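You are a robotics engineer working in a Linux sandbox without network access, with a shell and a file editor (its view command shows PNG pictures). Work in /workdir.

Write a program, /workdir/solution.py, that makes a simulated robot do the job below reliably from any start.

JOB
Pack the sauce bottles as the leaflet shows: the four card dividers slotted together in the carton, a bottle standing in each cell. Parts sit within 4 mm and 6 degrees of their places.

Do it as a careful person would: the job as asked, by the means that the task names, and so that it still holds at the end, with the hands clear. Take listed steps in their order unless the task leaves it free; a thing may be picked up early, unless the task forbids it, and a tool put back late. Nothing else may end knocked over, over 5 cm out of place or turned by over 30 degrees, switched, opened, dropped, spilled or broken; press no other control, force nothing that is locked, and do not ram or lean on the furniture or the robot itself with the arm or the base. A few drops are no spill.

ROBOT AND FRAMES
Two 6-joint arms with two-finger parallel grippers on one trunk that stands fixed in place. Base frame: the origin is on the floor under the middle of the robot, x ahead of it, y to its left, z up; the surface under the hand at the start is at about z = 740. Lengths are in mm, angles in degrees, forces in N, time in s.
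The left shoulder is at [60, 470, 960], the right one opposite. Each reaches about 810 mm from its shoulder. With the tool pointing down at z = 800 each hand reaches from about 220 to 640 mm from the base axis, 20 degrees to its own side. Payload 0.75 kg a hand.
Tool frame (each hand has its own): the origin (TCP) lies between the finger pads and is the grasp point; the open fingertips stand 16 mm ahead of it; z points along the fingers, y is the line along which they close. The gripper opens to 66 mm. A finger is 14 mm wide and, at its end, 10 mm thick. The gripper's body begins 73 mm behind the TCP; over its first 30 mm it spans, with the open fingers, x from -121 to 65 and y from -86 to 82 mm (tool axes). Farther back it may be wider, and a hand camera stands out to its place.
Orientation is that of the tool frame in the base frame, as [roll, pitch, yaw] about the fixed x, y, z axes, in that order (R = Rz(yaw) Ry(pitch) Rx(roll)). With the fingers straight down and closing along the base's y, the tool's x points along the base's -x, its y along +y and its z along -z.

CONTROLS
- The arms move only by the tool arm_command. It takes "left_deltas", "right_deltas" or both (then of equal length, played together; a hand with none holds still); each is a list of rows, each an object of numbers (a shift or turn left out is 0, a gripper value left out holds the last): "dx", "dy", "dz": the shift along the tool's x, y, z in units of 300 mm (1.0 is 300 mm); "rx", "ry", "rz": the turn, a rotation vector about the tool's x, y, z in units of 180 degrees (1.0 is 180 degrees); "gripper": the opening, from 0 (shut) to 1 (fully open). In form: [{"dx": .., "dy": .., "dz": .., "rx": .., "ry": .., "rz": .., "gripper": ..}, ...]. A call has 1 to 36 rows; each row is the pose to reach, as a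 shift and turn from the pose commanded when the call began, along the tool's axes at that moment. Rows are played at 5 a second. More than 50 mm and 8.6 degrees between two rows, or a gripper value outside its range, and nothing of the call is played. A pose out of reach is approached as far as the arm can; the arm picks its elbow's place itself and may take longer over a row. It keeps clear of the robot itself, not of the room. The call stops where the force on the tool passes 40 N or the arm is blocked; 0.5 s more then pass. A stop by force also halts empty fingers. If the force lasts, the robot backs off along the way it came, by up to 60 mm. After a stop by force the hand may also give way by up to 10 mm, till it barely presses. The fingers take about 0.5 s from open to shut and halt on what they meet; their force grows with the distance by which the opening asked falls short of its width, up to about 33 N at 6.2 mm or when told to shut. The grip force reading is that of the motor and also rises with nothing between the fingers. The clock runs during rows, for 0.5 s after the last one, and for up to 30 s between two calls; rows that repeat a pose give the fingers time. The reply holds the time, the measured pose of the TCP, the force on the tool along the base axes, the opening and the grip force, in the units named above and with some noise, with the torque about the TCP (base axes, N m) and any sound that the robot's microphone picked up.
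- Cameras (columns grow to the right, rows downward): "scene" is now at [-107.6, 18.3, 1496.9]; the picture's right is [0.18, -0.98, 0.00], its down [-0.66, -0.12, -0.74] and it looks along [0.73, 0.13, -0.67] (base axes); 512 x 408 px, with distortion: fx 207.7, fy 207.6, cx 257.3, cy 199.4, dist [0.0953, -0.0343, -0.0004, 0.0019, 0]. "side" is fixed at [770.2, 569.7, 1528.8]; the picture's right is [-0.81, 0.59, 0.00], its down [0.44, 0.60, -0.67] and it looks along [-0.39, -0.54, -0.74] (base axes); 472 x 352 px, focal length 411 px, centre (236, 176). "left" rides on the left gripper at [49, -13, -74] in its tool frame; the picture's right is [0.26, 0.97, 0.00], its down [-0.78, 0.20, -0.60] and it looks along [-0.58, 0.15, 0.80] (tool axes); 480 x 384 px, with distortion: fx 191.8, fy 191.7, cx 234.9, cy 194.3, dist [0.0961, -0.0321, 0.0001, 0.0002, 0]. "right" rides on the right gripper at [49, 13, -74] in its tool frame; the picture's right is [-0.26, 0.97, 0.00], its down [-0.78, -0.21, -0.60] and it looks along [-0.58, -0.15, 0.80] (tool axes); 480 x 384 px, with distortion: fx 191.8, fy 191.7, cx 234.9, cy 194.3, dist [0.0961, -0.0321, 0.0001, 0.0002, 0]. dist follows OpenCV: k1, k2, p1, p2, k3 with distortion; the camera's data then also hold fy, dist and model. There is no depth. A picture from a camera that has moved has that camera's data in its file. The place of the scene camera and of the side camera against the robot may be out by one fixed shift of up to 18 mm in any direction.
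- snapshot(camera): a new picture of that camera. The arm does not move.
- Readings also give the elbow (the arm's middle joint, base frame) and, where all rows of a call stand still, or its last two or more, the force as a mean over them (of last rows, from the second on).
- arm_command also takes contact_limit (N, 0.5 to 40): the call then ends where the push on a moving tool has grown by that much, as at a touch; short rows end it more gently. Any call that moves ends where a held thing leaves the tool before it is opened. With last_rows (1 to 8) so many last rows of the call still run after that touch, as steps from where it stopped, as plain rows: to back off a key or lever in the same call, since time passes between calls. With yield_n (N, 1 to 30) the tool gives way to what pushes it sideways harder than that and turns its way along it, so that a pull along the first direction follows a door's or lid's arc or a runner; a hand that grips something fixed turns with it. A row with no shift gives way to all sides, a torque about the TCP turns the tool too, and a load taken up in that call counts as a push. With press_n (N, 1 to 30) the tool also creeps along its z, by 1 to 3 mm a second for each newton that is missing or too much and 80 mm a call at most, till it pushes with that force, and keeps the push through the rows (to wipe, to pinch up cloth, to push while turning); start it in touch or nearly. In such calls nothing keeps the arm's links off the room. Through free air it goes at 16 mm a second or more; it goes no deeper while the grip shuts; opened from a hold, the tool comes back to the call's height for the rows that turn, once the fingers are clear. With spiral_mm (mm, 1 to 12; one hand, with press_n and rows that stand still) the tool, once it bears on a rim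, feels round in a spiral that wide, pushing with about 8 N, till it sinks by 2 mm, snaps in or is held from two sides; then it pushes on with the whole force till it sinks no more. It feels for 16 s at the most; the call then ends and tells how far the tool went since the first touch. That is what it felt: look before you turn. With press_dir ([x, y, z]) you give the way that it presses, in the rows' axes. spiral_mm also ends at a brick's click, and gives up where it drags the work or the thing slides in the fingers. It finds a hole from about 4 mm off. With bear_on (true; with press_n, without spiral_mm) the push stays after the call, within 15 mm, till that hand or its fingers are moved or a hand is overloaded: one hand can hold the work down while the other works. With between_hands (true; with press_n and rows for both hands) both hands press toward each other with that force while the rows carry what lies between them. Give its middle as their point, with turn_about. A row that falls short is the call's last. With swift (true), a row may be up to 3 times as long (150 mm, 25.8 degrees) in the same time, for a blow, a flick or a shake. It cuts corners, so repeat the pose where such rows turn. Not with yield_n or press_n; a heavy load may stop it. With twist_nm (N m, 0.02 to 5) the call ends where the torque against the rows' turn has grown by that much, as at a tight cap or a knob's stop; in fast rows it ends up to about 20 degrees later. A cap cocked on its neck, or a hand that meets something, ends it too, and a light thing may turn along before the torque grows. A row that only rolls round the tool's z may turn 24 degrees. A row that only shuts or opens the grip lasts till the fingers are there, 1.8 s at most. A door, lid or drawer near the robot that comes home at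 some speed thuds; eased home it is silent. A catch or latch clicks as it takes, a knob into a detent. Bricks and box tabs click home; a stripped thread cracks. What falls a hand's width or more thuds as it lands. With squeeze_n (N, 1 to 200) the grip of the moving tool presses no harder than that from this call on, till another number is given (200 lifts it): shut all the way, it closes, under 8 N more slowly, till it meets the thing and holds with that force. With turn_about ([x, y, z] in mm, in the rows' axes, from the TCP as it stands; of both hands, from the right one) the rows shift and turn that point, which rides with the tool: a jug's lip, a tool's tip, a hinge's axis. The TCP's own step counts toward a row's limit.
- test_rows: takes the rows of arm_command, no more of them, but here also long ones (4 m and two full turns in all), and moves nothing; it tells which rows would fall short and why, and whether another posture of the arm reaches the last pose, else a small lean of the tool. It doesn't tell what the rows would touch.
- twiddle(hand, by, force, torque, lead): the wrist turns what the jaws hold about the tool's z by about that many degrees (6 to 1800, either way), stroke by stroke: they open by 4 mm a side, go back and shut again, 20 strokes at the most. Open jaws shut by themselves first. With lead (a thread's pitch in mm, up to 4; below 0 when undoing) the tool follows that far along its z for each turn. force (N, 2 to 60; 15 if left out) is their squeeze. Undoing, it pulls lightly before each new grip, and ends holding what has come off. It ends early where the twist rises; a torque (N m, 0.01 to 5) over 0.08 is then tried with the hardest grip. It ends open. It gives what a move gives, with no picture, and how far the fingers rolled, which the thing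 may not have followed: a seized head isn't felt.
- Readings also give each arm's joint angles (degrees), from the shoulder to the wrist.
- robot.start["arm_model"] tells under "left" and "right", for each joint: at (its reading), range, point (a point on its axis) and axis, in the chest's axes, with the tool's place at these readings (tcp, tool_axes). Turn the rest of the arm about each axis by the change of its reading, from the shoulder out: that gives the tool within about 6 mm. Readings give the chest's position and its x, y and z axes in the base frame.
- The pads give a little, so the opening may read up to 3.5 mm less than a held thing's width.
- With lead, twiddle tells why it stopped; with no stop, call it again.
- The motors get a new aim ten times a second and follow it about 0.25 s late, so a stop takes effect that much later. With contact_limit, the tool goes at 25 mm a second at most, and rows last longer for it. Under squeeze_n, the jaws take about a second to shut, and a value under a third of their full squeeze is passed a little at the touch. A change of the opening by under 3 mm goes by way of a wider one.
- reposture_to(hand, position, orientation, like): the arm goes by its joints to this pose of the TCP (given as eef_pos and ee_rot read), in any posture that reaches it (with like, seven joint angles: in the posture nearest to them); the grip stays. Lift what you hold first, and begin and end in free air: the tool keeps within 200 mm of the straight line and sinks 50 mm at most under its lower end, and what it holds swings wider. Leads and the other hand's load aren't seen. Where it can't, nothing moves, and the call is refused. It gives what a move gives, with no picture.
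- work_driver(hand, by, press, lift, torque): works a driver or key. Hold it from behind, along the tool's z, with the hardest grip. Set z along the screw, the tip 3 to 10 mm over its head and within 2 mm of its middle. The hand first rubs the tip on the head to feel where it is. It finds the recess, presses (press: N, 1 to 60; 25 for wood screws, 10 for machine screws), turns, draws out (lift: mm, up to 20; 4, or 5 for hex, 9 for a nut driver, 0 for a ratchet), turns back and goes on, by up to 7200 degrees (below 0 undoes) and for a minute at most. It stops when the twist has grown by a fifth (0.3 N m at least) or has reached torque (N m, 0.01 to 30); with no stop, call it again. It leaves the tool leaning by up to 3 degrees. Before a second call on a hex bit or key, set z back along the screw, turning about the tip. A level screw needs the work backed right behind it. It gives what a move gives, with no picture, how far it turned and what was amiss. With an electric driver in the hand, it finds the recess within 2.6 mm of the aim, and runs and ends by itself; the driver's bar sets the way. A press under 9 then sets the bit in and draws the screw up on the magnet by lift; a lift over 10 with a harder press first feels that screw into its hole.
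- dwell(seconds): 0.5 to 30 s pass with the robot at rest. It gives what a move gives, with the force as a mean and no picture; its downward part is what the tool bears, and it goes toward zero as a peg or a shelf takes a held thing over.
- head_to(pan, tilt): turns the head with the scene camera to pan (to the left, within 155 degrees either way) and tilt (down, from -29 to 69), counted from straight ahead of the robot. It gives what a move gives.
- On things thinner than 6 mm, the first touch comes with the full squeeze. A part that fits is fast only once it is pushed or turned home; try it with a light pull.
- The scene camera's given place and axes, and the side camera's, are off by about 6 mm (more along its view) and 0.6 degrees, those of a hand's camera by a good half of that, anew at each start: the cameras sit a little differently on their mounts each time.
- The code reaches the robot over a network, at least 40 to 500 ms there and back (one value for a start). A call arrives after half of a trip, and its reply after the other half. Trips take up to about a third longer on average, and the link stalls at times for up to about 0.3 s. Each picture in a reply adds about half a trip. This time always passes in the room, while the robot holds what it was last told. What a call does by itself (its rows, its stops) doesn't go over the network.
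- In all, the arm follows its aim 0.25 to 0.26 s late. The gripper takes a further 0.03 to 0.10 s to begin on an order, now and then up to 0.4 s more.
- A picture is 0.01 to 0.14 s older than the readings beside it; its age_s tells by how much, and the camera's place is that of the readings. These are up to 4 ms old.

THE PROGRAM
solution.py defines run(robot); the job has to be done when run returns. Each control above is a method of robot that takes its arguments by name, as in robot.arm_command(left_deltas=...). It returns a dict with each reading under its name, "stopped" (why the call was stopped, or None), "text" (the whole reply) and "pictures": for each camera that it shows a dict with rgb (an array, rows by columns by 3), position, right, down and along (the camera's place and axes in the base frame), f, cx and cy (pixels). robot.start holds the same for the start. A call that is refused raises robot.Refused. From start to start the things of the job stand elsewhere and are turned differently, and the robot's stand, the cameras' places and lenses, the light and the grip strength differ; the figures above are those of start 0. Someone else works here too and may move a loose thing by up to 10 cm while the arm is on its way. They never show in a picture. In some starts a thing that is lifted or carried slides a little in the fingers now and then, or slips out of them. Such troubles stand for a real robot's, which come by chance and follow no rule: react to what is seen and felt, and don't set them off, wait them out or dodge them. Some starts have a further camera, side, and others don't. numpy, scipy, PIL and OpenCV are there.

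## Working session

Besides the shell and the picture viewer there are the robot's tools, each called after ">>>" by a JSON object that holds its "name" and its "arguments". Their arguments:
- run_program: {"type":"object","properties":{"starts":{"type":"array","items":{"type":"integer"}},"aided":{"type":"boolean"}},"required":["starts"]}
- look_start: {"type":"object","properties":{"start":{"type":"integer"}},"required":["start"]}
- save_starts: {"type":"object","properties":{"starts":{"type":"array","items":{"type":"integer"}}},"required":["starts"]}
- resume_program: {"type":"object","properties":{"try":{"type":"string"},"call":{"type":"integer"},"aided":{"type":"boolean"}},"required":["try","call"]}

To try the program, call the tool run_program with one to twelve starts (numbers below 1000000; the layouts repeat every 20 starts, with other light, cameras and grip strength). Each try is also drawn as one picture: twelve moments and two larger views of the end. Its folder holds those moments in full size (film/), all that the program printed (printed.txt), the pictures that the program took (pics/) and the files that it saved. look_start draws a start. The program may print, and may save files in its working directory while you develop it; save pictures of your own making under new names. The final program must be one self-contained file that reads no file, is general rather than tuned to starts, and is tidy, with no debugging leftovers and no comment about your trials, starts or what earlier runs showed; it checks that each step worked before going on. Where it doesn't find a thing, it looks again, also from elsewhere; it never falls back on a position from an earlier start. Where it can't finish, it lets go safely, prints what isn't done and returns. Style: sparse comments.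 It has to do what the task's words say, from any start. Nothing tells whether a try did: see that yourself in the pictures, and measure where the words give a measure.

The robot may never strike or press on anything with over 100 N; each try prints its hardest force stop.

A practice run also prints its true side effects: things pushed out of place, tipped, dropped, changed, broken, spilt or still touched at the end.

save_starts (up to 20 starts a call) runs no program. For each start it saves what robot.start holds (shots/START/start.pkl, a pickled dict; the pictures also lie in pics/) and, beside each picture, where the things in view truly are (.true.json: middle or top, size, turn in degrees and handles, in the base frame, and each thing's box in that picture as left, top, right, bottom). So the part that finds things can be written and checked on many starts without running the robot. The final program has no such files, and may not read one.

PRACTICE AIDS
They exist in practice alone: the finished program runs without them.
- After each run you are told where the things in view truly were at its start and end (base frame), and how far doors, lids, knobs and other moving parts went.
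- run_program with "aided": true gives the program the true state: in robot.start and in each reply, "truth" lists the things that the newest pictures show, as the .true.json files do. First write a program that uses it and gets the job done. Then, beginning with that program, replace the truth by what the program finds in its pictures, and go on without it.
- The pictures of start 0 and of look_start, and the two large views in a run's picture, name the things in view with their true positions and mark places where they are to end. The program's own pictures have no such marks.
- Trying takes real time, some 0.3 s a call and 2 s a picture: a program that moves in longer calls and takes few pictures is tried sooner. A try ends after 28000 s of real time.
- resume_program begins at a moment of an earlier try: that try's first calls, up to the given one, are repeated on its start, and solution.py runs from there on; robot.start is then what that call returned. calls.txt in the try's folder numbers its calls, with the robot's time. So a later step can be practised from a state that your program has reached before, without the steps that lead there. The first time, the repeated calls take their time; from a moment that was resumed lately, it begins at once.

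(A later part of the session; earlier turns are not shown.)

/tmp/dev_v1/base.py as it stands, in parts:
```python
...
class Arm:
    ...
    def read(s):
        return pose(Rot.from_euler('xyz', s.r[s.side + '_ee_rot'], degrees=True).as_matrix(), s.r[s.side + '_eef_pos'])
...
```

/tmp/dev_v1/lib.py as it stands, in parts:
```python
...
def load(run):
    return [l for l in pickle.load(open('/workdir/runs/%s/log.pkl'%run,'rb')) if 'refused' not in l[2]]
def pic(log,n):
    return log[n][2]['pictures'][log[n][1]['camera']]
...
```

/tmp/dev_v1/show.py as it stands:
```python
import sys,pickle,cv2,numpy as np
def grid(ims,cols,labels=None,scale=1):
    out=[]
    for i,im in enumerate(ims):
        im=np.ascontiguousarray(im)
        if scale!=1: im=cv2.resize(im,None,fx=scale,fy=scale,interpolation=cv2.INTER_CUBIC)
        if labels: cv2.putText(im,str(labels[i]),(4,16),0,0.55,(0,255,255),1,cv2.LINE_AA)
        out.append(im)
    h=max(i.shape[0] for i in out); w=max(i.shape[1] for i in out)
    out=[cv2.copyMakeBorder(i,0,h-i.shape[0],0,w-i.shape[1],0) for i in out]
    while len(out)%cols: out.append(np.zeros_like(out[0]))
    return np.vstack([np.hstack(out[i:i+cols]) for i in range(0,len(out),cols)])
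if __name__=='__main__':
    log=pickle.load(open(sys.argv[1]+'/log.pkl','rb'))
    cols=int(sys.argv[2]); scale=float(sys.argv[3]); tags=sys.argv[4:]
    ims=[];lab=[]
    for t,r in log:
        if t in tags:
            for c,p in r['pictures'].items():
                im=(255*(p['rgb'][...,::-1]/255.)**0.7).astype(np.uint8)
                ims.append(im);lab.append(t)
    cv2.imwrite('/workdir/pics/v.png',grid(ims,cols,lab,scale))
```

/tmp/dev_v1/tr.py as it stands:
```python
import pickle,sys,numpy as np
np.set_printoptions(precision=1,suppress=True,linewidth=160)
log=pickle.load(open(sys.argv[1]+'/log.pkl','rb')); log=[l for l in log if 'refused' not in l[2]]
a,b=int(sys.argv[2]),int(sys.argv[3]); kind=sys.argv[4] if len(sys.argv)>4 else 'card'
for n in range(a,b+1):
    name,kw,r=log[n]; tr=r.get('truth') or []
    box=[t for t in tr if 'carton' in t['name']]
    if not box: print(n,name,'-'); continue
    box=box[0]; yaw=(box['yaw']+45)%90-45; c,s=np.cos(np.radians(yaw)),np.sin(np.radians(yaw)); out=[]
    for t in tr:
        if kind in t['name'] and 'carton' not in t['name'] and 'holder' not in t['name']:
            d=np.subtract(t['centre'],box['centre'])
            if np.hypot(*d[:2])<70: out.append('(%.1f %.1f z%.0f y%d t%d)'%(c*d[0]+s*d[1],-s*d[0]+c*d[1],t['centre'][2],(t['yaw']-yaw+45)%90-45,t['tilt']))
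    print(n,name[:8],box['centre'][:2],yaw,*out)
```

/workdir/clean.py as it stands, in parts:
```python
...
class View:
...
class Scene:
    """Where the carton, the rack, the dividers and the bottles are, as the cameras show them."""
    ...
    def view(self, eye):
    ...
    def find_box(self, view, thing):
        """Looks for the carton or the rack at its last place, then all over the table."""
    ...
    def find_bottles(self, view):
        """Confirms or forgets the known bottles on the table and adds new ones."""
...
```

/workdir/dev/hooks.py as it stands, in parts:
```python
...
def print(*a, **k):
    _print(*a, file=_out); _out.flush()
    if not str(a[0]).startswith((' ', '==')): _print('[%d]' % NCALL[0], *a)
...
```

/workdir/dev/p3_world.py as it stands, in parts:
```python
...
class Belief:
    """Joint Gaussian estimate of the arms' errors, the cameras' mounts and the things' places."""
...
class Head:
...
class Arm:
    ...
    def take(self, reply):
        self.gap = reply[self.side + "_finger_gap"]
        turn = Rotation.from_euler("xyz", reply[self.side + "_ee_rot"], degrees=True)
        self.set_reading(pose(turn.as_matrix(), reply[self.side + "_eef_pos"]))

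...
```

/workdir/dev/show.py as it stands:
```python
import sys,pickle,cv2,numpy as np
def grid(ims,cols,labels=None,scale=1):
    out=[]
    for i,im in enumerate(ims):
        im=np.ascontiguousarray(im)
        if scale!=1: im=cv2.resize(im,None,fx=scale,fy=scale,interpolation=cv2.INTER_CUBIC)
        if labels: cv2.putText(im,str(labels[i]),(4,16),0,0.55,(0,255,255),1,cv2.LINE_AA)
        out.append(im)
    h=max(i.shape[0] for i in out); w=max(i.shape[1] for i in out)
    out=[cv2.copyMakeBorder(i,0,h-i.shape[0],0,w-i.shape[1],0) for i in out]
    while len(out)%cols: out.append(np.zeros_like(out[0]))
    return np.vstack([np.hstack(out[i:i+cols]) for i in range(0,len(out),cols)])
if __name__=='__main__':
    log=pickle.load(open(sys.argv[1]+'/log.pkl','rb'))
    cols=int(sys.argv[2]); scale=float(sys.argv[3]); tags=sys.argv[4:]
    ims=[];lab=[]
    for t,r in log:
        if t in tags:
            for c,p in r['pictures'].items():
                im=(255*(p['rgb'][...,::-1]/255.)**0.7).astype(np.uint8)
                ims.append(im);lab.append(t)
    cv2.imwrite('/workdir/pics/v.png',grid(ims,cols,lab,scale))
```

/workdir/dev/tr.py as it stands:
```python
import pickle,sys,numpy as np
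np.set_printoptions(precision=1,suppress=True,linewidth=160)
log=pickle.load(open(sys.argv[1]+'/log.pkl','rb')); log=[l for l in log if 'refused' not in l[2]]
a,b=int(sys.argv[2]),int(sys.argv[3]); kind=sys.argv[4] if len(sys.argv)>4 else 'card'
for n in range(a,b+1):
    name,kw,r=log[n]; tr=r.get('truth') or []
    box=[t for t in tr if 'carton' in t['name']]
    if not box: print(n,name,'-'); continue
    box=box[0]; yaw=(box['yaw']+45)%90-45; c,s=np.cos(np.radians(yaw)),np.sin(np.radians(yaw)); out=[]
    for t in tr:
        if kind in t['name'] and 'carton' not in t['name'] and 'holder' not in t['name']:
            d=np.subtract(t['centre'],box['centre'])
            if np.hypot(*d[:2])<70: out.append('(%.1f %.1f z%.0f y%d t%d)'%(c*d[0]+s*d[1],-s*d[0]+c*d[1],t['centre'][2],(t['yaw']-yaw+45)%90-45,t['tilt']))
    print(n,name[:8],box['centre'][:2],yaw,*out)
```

View /workdir/pics/v.png

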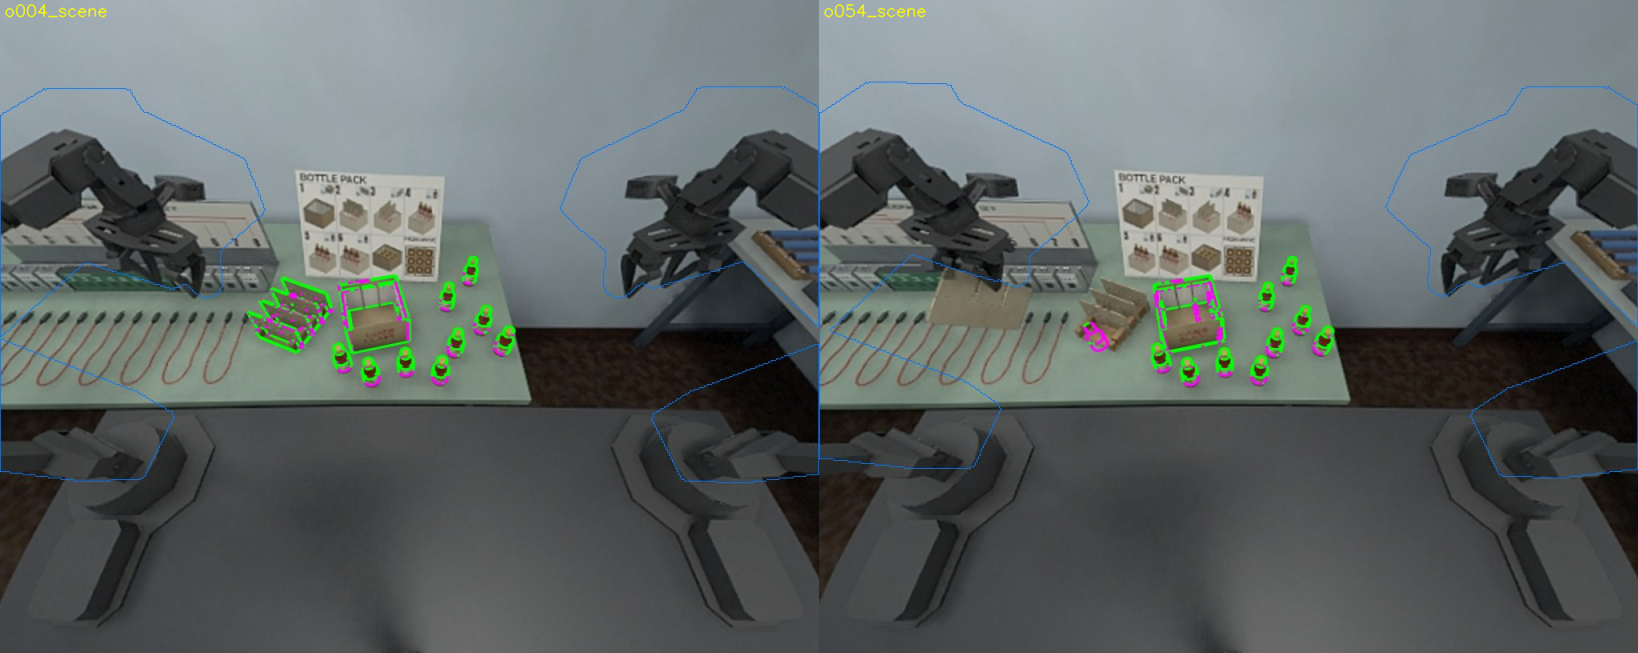

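```bash
cd /workdir && cat > dev/first.py <<'E'
exec(open('/workdir/dev/lib.py').read())
import glob,re
class R: pass
for d in sorted(glob.glob('/workdir/runs/0[01][0389]_*')):
    run=d.split('/')[-1]
    try: log=load(run)
    except Exception: continue
    n=next(i for i,l in enumerate(log) if l[0]=='snapshot')
    if log[n][1]['camera']!='scene': continue
    b=Belief(); r=R(); r.start=log[0][2]
    head=Head(r,b); arms=[Arm(r,s,b) for s in('left','right')]
    for a in arms: a.take(log[n-1][2])
    sc=Scene(b,arms); v=View(pic(log,n)); head.given=v.given; head.snapshot=lambda:v
    v=sc.view(head); ok=[sc.find_box(v,t) for t in (sc.carton,sc.rack)]; e1=(sc.carton.at,sc.rack.at); h1=b[head].copy(); sc.find_bottles(v)
    tr={}
    for l in log[:40]:
        for t in l[2].get('truth') or []:
            if 'carton' in t['name']: tr.setdefault('c',t['centre'])
            if 'holder' in t['name']: tr.setdefault('r',t['centre'])
    sd=np.sqrt(np.diag(b.P)[b.slots[sc.rack]])
    print('%-14s'%run,'carton',(sc.carton.at-tr['c'])[:2].round(),'rack',(sc.rack.at-tr['r'])[:2].round(),'pre',(e1[1]-tr['r'])[:2].round(),'sd',sd[[0,1,5]].round(),'head',b[head].round(1), re.findall(r'view left\n +rack.*? sc ([\d.]+)',open(d+'/dev.txt').read())[:3])
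E
python dev/first.py
```

```text
008_start3     carton [-2. 18.] rack [-6. 18.] pre [ 0. 16.] sd [3. 4. 1.] head [-2.5  0.3 -7.  -0.8  0.1 -0.1] ['0.86', '0.83', '0.83']
008_start6     carton [-24.  16.] rack [-27.  16.] pre [-21.  12.] sd [3. 5. 1.] head [ -2.1  -0.3 -15.9  -0.1   0.1  -0.1] ['0.82', '0.87', '0.85']
009_start0     carton [ 2. 11.] rack [-1.  9.] pre [4. 6.] sd [3. 4. 1.] head [  0.2  -1.4 -11.6  -0.5  -0.    0.1] ['0.69', '0.83', '0.82']
009_start1     carton [ 5. 15.] rack [ 2. 15.] pre [ 8. 13.] sd [3. 4. 1.] head [-4.9 -1.6 -6.8 -0.8  0.3 -0.4] ['0.79', '0.79', '0.82']
009_start2     carton [-9. 26.] rack [-14.  28.] pre [-7. 22.] sd [3. 5. 1.] head [-9.1 -1.5 -5.7 -1.   0.2 -0.1] ['0.52', '0.83', '0.82']
009_start4     carton [-15.  -5.] rack [-18.  -4.] pre [-11.  -8.] sd [3. 4. 1.] head [-7.4  7.6  1.3 -0.7  0.4 -0.3] ['0.80', '0.82', '0.84']
009_start5     carton [-1.  5.] rack [-7.  4.] pre [-1.  2.] sd [3. 4. 1.] head [-1.2  0.9 -8.2 -0.7 -0.1  0.1] ['0.83', '0.83', '0.78']
009_start7     carton [-1. 22.] rack [-4. 22.] pre [ 1. 20.] sd [3. 4. 1.] head [-9.4 -2.7 -2.3 -1.1  0.4 -0.4] ['0.50', '0.79', '0.81']
009_start8     carton [-14.   6.] rack [-16.   7.] pre [-10.   3.] sd [3. 4. 1.] head [ -3.5  -0.6 -12.6  -0.7   0.1   0. ] ['0.85', '0.87', '0.84']
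009_start9     carton [-4.  5.] rack [-9.  6.] pre [-7.  4.] sd [3. 4. 1.] head [-2.8  4.8 -0.6 -0.4  0.1  0.1] ['0.81', '0.85', '0.80']
010_start10    carton [-8.  3.] rack [-11.   4.] pre [-3.  1.] sd [3. 4. 1.] head [-8.   3.2 -9.5 -0.4  0.5 -0.3] ['0.77', '0.80', '0.78']
010_start11    carton [1. 2.] rack [-4.  4.] pre [ 1. -1.] sd [3. 4. 1.] head [ -1.1  -0.5 -10.7  -0.7  -0.2   0.1] ['0.84', '0.85', '0.82']
010_start12    carton [ 1. 14.] rack [-2. 13.] pre [ 3. 10.] sd [3. 4. 1.] head [ -2.9  -6.6 -19.7  -0.5  -0.1  -0.1] ['0.77', '0.86', '0.82']
010_start13    carton [ 1. -6.] rack [-5. -7.] pre [  3. -11.] sd [3. 4. 1.] head [ -5.7  -0.9 -10.4  -1.    0.2  -0.2] ['0.82', '0.82', '0.82']
010_start14    carton [-22.   7.] rack [-22.   8.] pre [-18.   6.] sd [3. 4. 1.] head [ -1.7  -1.2 -13.2  -0.4   0.2  -0. ] ['0.81', '0.76', '0.75']
010_start15    carton [-10.  16.] rack [-15.  15.] pre [-8. 12.] sd [3. 5. 1.] head [ -7.5  -3.1 -14.   -0.4   0.2  -0.2] ['0.80', '0.82', '0.81']
010_start16    carton [-10.   2.] rack [-11.   3.] pre [-6.  1.] sd [3. 4. 1.] head [ -5.1  -1.6 -10.3  -0.5   0.1  -0.1] ['0.80', '0.81', '0.81']
010_start17    carton [-18. -10.] rack [-19. -10.] pre [-15. -13.] sd [3. 4. 1.] head [ -3.7  -2.2 -13.8  -0.4  -0.1   0.1] ['0.70', '0.81', '0.81']
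010_start18    carton [2. 9.] rack [-1. 10.] pre [7. 5.] sd [3. 4. 1.] head [-6.8  5.   3.4 -1.   0.2 -0.2] ['0.78', '0.78', '0.79']
010_start19    carton [-8. -4.] rack [-9. -4.] pre [-3. -7.] sd [3. 4. 1.] head [-7.2  1.1 -7.4 -0.7  0.3 -0.2] ['0.85', '0.85', '0.82']
013_start1021  carton [-12.  -8.] rack [-13.  -6.] pre [-10.  -9.] sd [3. 4. 1.] head [ -0.3  -3.6 -10.4  -0.5  -0.2   0.1] ['0.75', '0.80', '0.86']
013_start20    carton [-36.   3.] rack [-40.   2.] pre [-34.  -1.] sd [3. 4. 1.] head [-4.2  1.4 -4.  -0.7  0.2 -0.1] ['0.51', '0.57', '0.56']
013_start2042  carton [1. 3.] rack [-0.  5.] pre [ 6. -0.] sd [3. 5. 1.] head [ -6.4  -1.7 -10.7  -0.8  -0.1   0.1] ['0.78', '0.83', '0.80']
013_start3063  carton [-4. -4.] rack [-6. -5.] pre [ 1. -8.] sd [3. 4. 1.] head [-4.4 -1.8 -5.9 -1.   0.2 -0.2] ['0.77', '0.82', '0.79']
013_start36    carton [-13.   8.] rack [-14.   9.] pre [-10.   6.] sd [3. 4. 1.] head [ -3.9  -1.6 -10.4  -0.4   0.1  -0. ] ['0.86', '0.81', '0.80']
013_start4084  carton [-17.  -7.] rack [-19.  -8.] pre [-15. -12.] sd [3. 4. 1.] head [ -3.4   0.6 -14.3  -0.1   0.1   0. ] ['0.81', '0.84', '0.79']
013_start5105  carton [14. 11.] rack [11. 10.] pre [17.  9.] sd [3. 4. 1.] head [ -3.9  -3.6 -18.2  -0.5   0.2  -0.1] ['0.77', '0.80', '0.80']Traceback (most recent call last):
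  File "/workdir/dev/first.py", line 14, in <module>
    v=sc.view(head); ok=[sc.find_box(v,t) for t in (sc.carton,sc.rack)]; e1=(sc.carton.at,sc.rack.at); h1=b[head].copy(); sc.find_bottles(v)
                                                                             ^^^^^^^^^^^^
  File "<string>", line 633, in at
  File "<string>", line 616, in pose
  File "<string>", line 613, in local
  File "<string>", line 578, in __getitem__
KeyError: <__main__.Thing object at 0x7fe28d1610d0>
```

```bash
cd /workdir && awk '/\[55\]/,/\[68\]/' runs/013_start20/dev.txt | grep -v '^     \(rack\|bottle\)' | cut -c1-130; python dev/tr.py runs/013_start1021 105 142 card | cut -c1-170; awk '/\[109\]/,/\[141\]/' runs/013_start1021/dev.txt | grep -v '^     \(bottle\)' | cut -c1-130
```

```text
 [55] r go [ 344.  -51. 1027.] miss [-0.7  0.3 -0.8] 0.2deg gap 66.2 F [-4. -4. -0.]
 [56] l go [451. 132. 866.] miss [-2.4 -0.6 -4.4] 0.5deg gap 2.2 F [-6.  4.  2.]
 [57] view left
     carton   [428. 126. 740.] sc 0.27 n  89 d [  0.5 -11.8   5.9  -1.7   0.3   0.2]
     carton   [428. 126. 740.] sc 0.36 n  85 d [ -0.1 -18.1   2.3  -0.8  -0.2   1.9]
Trouble: the carton isn't where it was.
== recover [] t=134
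 [58] l grip 0 gap 2.2
 [59] l go [449. 131. 866.] miss [-0.7  0.2 -3.3] 0.6deg gap 2.2 F [ 1.  1. -5.]
 [60] r grip 66.0 gap 66.2
== survey [] t=138
 [61] l go [ 225.  400. 1045.] miss [-0.8 -0.3 -1.5] 0.5deg gap 1.7 F [ 0. -0. -5.]
 [62] r go [ 280. -380. 1082.] miss [ 0.6 -1.8 -0.5] 0.1deg gap 66.2 F [-0.  2. -5.]
 [64] view scene
     carton   [428. 126. 740.] sc 0.65 n 612 d [-0.6  0.3  0.9 -0.  -0.1  0.1]
     carton   [428. 126. 740.] sc 0.65 n 613 d [-0.6  0.5  1.  -0.  -0.1  0.3]
== put_card [] t=147
 [65] r go [ 344.  -51. 1027.] miss [ 0.3 -0.7 -2. ] 0.3deg gap 66.2 F [-5. -6. -2.]
 [66] l go [451. 132. 866.] miss [-1.3 -0.8 -1.9] 0.4deg gap 1.7 F [-7.  4.  2.]
 [67] view left
     carton   [428. 127. 740.] sc 0.25 n  90 d [ -4.  -12.2   5.9  -1.6   0.6  -0.4]
     carton   [428. 127. 740.] sc 0.36 n  85 d [  2.2 -17.3   3.1  -0.7  -0.    0.6]
Trouble: the carton isn't where it was.
== recover [] t=172
 [68] l grip 0 gap 1.7
105 snapshot [439.0, 62.0] 1.0 (22.0 -0.4 z784 y0 t0) (-24.0 0.4 z784 y0 t0) (-0.6 22.0 z784 y0 t180) (-1.4 -23.0 z784 y0 t180)
106 arm_comm [439.0, 62.0] 1.0 (22.0 -0.4 z784 y0 t0) (-24.0 0.4 z784 y0 t0) (-0.6 22.0 z784 y0 t180) (-1.4 -23.0 z784 y0 t180)
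107 snapshot [439.0, 62.0] 1.0 (22.0 -0.4 z784 y0 t0) (-24.0 0.4 z784 y0 t0) (-0.6 22.0 z784 y0 t180) (-1.4 -23.0 z784 y0 t180)
108 arm_comm [439.0, 62.0] 1.0 (22.0 -0.4 z784 y0 t0) (-24.0 0.4 z784 y0 t0) (-0.6 22.0 z784 y0 t180) (-1.4 -23.0 z784 y0 t180)
109 arm_comm [439.0, 62.0] 1.0 (22.0 -0.4 z784 y0 t0) (-24.0 0.4 z784 y0 t0) (-0.6 22.0 z784 y0 t180) (-1.4 -23.0 z784 y0 t180)
110 arm_comm [439.0, 62.0] 1.0 (22.0 -0.4 z784 y0 t0) (-24.0 0.4 z784 y0 t0) (-0.6 22.0 z784 y0 t180) (-1.4 -23.0 z784 y0 t180)
111 arm_comm [439.0, 62.0] 1.0 (22.0 -0.4 z784 y0 t0) (-24.0 0.4 z784 y0 t0) (-0.6 22.0 z784 y0 t180) (-1.4 -23.0 z784 y0 t180)
112 arm_comm [439.0, 62.0] 1.0 (22.0 -0.4 z784 y0 t0) (-24.0 0.4 z784 y0 t0) (-0.6 22.0 z784 y0 t180) (-1.4 -23.0 z784 y0 t180)
113 arm_comm [439.0, 62.0] 1.0 (22.0 -0.4 z784 y0 t0) (-24.0 0.4 z784 y0 t0) (-0.6 22.0 z784 y0 t180) (-1.4 -23.0 z784 y0 t180)
114 arm_comm [439.0, 62.0] 1.0 (22.0 -0.4 z784 y0 t0) (-24.0 0.4 z784 y0 t0) (-0.6 22.0 z784 y0 t180) (-1.4 -23.0 z784 y0 t180)
115 arm_comm [439.0, 62.0] 1.0 (22.0 -0.4 z784 y0 t0) (-24.0 0.4 z784 y0 t0) (-0.6 22.0 z784 y0 t180) (-1.4 -23.0 z784 y0 t180)
116 arm_comm [439.0, 62.0] 1.0 (22.0 -0.4 z784 y0 t0) (-24.0 0.4 z784 y0 t0) (-0.6 22.0 z784 y0 t180) (-1.4 -23.0 z784 y0 t180)
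117 arm_comm [439.0, 62.0] 1.0 (22.0 -0.4 z784 y0 t0) (-24.0 0.4 z784 y0 t0) (-0.6 22.0 z784 y0 t180) (-1.4 -23.0 z784 y0 t180)
118 head_to [439.0, 62.0] 1.0 (22.0 -0.4 z784 y0 t0) (-24.0 0.4 z784 y0 t0) (-0.6 22.0 z784 y0 t180) (-1.4 -23.0 z784 y0 t180)
119 snapshot [439.0, 62.0] 1.0 (22.0 -0.4 z784 y0 t0) (-24.0 0.4 z784 y0 t0) (-0.6 22.0 z784 y0 t180) (-1.4 -23.0 z784 y0 t180)
120 arm_comm [439.0, 62.0] 1.0 (22.0 -0.4 z784 y0 t0) (-24.0 0.4 z784 y0 t0) (-0.6 22.0 z784 y0 t180) (-1.4 -23.0 z784 y0 t180)
121 snapshot [439.0, 62.0] 1.0 (22.0 -0.4 z784 y0 t0) (-24.0 0.4 z784 y0 t0) (-0.6 22.0 z784 y0 t180) (-1.4 -23.0 z784 y0 t180)
122 arm_comm [439.0, 62.0] 1.0 (22.0 -0.4 z784 y0 t0) (-24.0 0.4 z784 y0 t0) (-0.6 22.0 z784 y0 t180) (-1.4 -23.0 z784 y0 t180)
123 snapshot [439.0, 62.0] 1.0 (22.0 -0.4 z784 y0 t0) (-24.0 0.4 z784 y0 t0) (-0.6 22.0 z784 y0 t180) (-1.4 -23.0 z784 y0 t180)
124 arm_comm [439.0, 62.0] 1.0 (22.0 -0.4 z784 y0 t0) (-24.0 0.4 z784 y0 t0) (-0.6 22.0 z784 y0 t180) (-1.4 -23.0 z784 y0 t180)
125 arm_comm [439.0, 62.0] 1.0 (22.0 -0.4 z784 y0 t0) (-24.0 0.4 z784 y0 t0) (-0.6 22.0 z784 y0 t180) (-1.4 -23.0 z784 y0 t180)
126 arm_comm [439.0, 62.0] 1.0 (22.0 -0.4 z784 y0 t0) (-24.0 0.4 z784 y0 t0) (-0.6 22.0 z784 y0 t180) (-1.4 -23.0 z784 y0 t180)
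127 arm_comm [439.0, 62.0] 1.0 (22.0 -0.4 z784 y0 t0) (-24.0 0.4 z784 y0 t0) (-0.6 22.0 z784 y0 t180) (-1.4 -23.0 z784 y0 t180)
128 arm_comm [439.0, 62.0] 1.0 (22.0 -0.4 z784 y0 t0) (-24.0 0.4 z784 y0 t0) (-0.6 22.0 z784 y0 t180) (-1.4 -23.0 z784 y0 t180)
129 arm_comm [439.0, 62.0] 1.0 (22.0 -0.4 z784 y0 t0) (-24.0 0.4 z784 y0 t0) (-0.6 22.0 z784 y0 t180) (-1.4 -23.0 z784 y0 t180)
130 arm_comm [439.0, 62.0] 1.0 (22.0 -0.4 z784 y0 t0) (-24.0 0.4 z784 y0 t0) (-0.6 22.0 z784 y0 t180) (-1.4 -23.0 z784 y0 t180)
131 arm_comm [439.0, 62.0] 1.0 (22.0 -0.4 z784 y0 t0) (-24.0 0.4 z784 y0 t0) (-0.6 22.0 z784 y0 t180) (-1.4 -23.0 z784 y0 t180)
132 arm_comm [439.0, 62.0] 1.0 (22.0 -0.4 z784 y0 t0) (-24.0 0.4 z784 y0 t0) (-0.6 22.0 z784 y0 t180) (-1.4 -23.0 z784 y0 t180)
133 head_to [439.0, 62.0] 1.0 (22.0 -0.4 z784 y0 t0) (-24.0 0.4 z784 y0 t0) (-0.6 22.0 z784 y0 t180) (-1.4 -23.0 z784 y0 t180)
134 snapshot [439.0, 62.0] 1.0 (22.0 -0.4 z784 y0 t0) (-24.0 0.4 z784 y0 t0) (-0.6 22.0 z784 y0 t180) (-1.4 -23.0 z784 y0 t180)
135 arm_comm [439.0, 62.0] 1.0 (22.0 -0.4 z784 y0 t0) (-24.0 0.4 z784 y0 t0) (-0.6 22.0 z784 y0 t180) (-1.4 -23.0 z784 y0 t180)
136 snapshot [439.0, 62.0] 1.0 (22.0 -0.4 z784 y0 t0) (-24.0 0.4 z784 y0 t0) (-0.6 22.0 z784 y0 t180) (-1.4 -23.0 z784 y0 t180)
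137 arm_comm [439.0, 62.0] 1.0 (22.0 -0.4 z784 y0 t0) (-24.0 0.4 z784 y0 t0) (-0.6 22.0 z784 y0 t180) (-1.4 -23.0 z784 y0 t180)
138 snapshot [439.0, 62.0] 1.0 (22.0 -0.4 z784 y0 t0) (-24.0 0.4 z784 y0 t0) (-0.6 22.0 z784 y0 t180) (-1.4 -23.0 z784 y0 t180)
139 arm_comm [439.0, 62.0] 1.0 (22.0 -0.4 z784 y0 t0) (-24.0 0.4 z784 y0 t0) (-0.6 22.0 z784 y0 t180) (-1.4 -23.0 z784 y0 t180)
140 arm_comm [439.0, 62.0] 1.0 (22.0 -0.4 z784 y0 t0) (-24.0 0.4 z784 y0 t0) (-0.6 22.0 z784 y0 t180) (-1.4 -23.0 z784 y0 t180)
141 arm_comm [439.0, 62.0] 1.0 (22.0 -0.4 z784 y0 t0) (-24.0 0.4 z784 y0 t0) (-0.6 22.0 z784 y0 t180) (-1.4 -23.0 z784 y0 t180)
142 arm_comm [439.0, 62.0] 1.0 (22.0 -0.4 z784 y0 t0) (-24.0 0.4 z784 y0 t0) (-0.6 22.0 z784 y0 t180) (-1.4 -23.0 z784 y0 t180)
 [109] l go [580.  30. 831.] miss [-0.2 -0.2 -1.3] 0.1deg gap 41.7 F [-12.   7.   1.]
 [110] l grip 0 gap 20.8
 [111] l go [580.  30. 778.] miss [ 1.2 -0.2  2.1] 0.2deg gap 0.3 F [ 1. -0. -5.]
 STOP 112 stopped in row 2 (left hand): the held thing left the tool; the commanded pose is now the measured one
Trouble: the left arm stopped: the held thing left the tool.
== recover [] t=148
 [113] l grip 0 gap 0.3
 [114] l grip 10 gap 10.1
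 [115] l go [581.  29. 877.] miss [ 3.6 -2.4 16.9] 2.0deg gap 10.1 F [ 3. -2. -4.]
 [116] r grip 66.0 gap 66.1
== survey [] t=152
 [117] l go [ 280.  380. 1082.] miss [-0.9  1.3  1.7] 2.2deg gap 10.1 F [ 3. -3.  2.]
 [119] view scene
     carton   [445.  52. 740.] sc 0.70 n 978 d [-2.1 -1.4 -0.1 -0.   0.  -0.2]
     carton   [445.  52. 740.] sc 0.71 n 979 d [-2.8 -1.6  0.2 -0.   0.  -0.4]
== take_bottle ['left', array([579.,  30., 740.]), 35] t=157
 [120] l go [579.  30. 891.] miss [ 1.2 -0.5 15.6] 1.5deg gap 42.1 F [-10.   8.   0.]
 [121] view left
 [122] l go [580.  30. 859.] miss [ 2.4 -4.9 16.3] 2.0deg gap 42.1 F [ 1. -2.  2.]
 [123] view left
 [124] l go [580.  30. 859.] miss [ 2.9 -2.9 14.2] 1.6deg gap 42.1 F [-12.   9.   0.]
 [125] l go [580.  30. 859.] miss [ 1.5 -2.2 10.8] 1.0deg gap 42.1 F [-5.  5.  1.]
 [126] l go [580.  30. 859.] miss [ 2.  -2.8  9. ] 1.2deg gap 42.1 F [-9.  6.  2.]
 [127] l go [580.  30. 859.] miss [ 1.2 -2.9  5.7] 1.1deg gap 42.1 F [ 4. -4.  2.]
 [128] l go [580.  30. 831.] miss [ 2.7 -3.9 11.6] 1.4deg gap 42.1 F [ 0. -1.  3.]
Trouble: the fingers have landed on something.
== recover [] t=171
 [129] l grip 42 gap 42.1
 [130] l go [583.  26. 877.] miss [ 3.  -1.4 11.5] 1.4deg gap 42.1 F [ 2. -1. -4.]
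 [131] r grip 66.0 gap 66.1
== survey [] t=174
 [132] l go [ 280.  380. 1082.] miss [-2.6  1.  -0.7] 1.4deg gap 42.1 F [ 3. -3.  2.]
 [134] view scene
     carton   [443.  51. 740.] sc 0.72 n 974 d [-0.7 -0.3  0.5 -0.   0.  -0.1]
== take_bottle ['left', array([580.,  30., 740.]), 35] t=180
 [135] l go [580.  30. 891.] miss [1.8 0.8 7.7] 0.6deg gap 42.1 F [-11.   9.  -1.]
 [136] view left
 [137] l go [580.  30. 859.] miss [ 1.4 -3.5 10.1] 1.2deg gap 42.1 F [ 2. -1.  3.]
 [138] view left
 [139] l go [580.  29. 859.] miss [ 2.4 -3.2 10.2] 1.3deg gap 42.1 F [-4.  3.  1.]
 [140] l go [580.  29. 859.] miss [-0.  -1.4  4.5] 0.1deg gap 42.1 F [-6.  4.  1.]
 [141] l go [580.  29. 859.] miss [ 0.6 -2.2  4.7] 0.7deg gap 42.1 F [ 3. -2.  2.]
```

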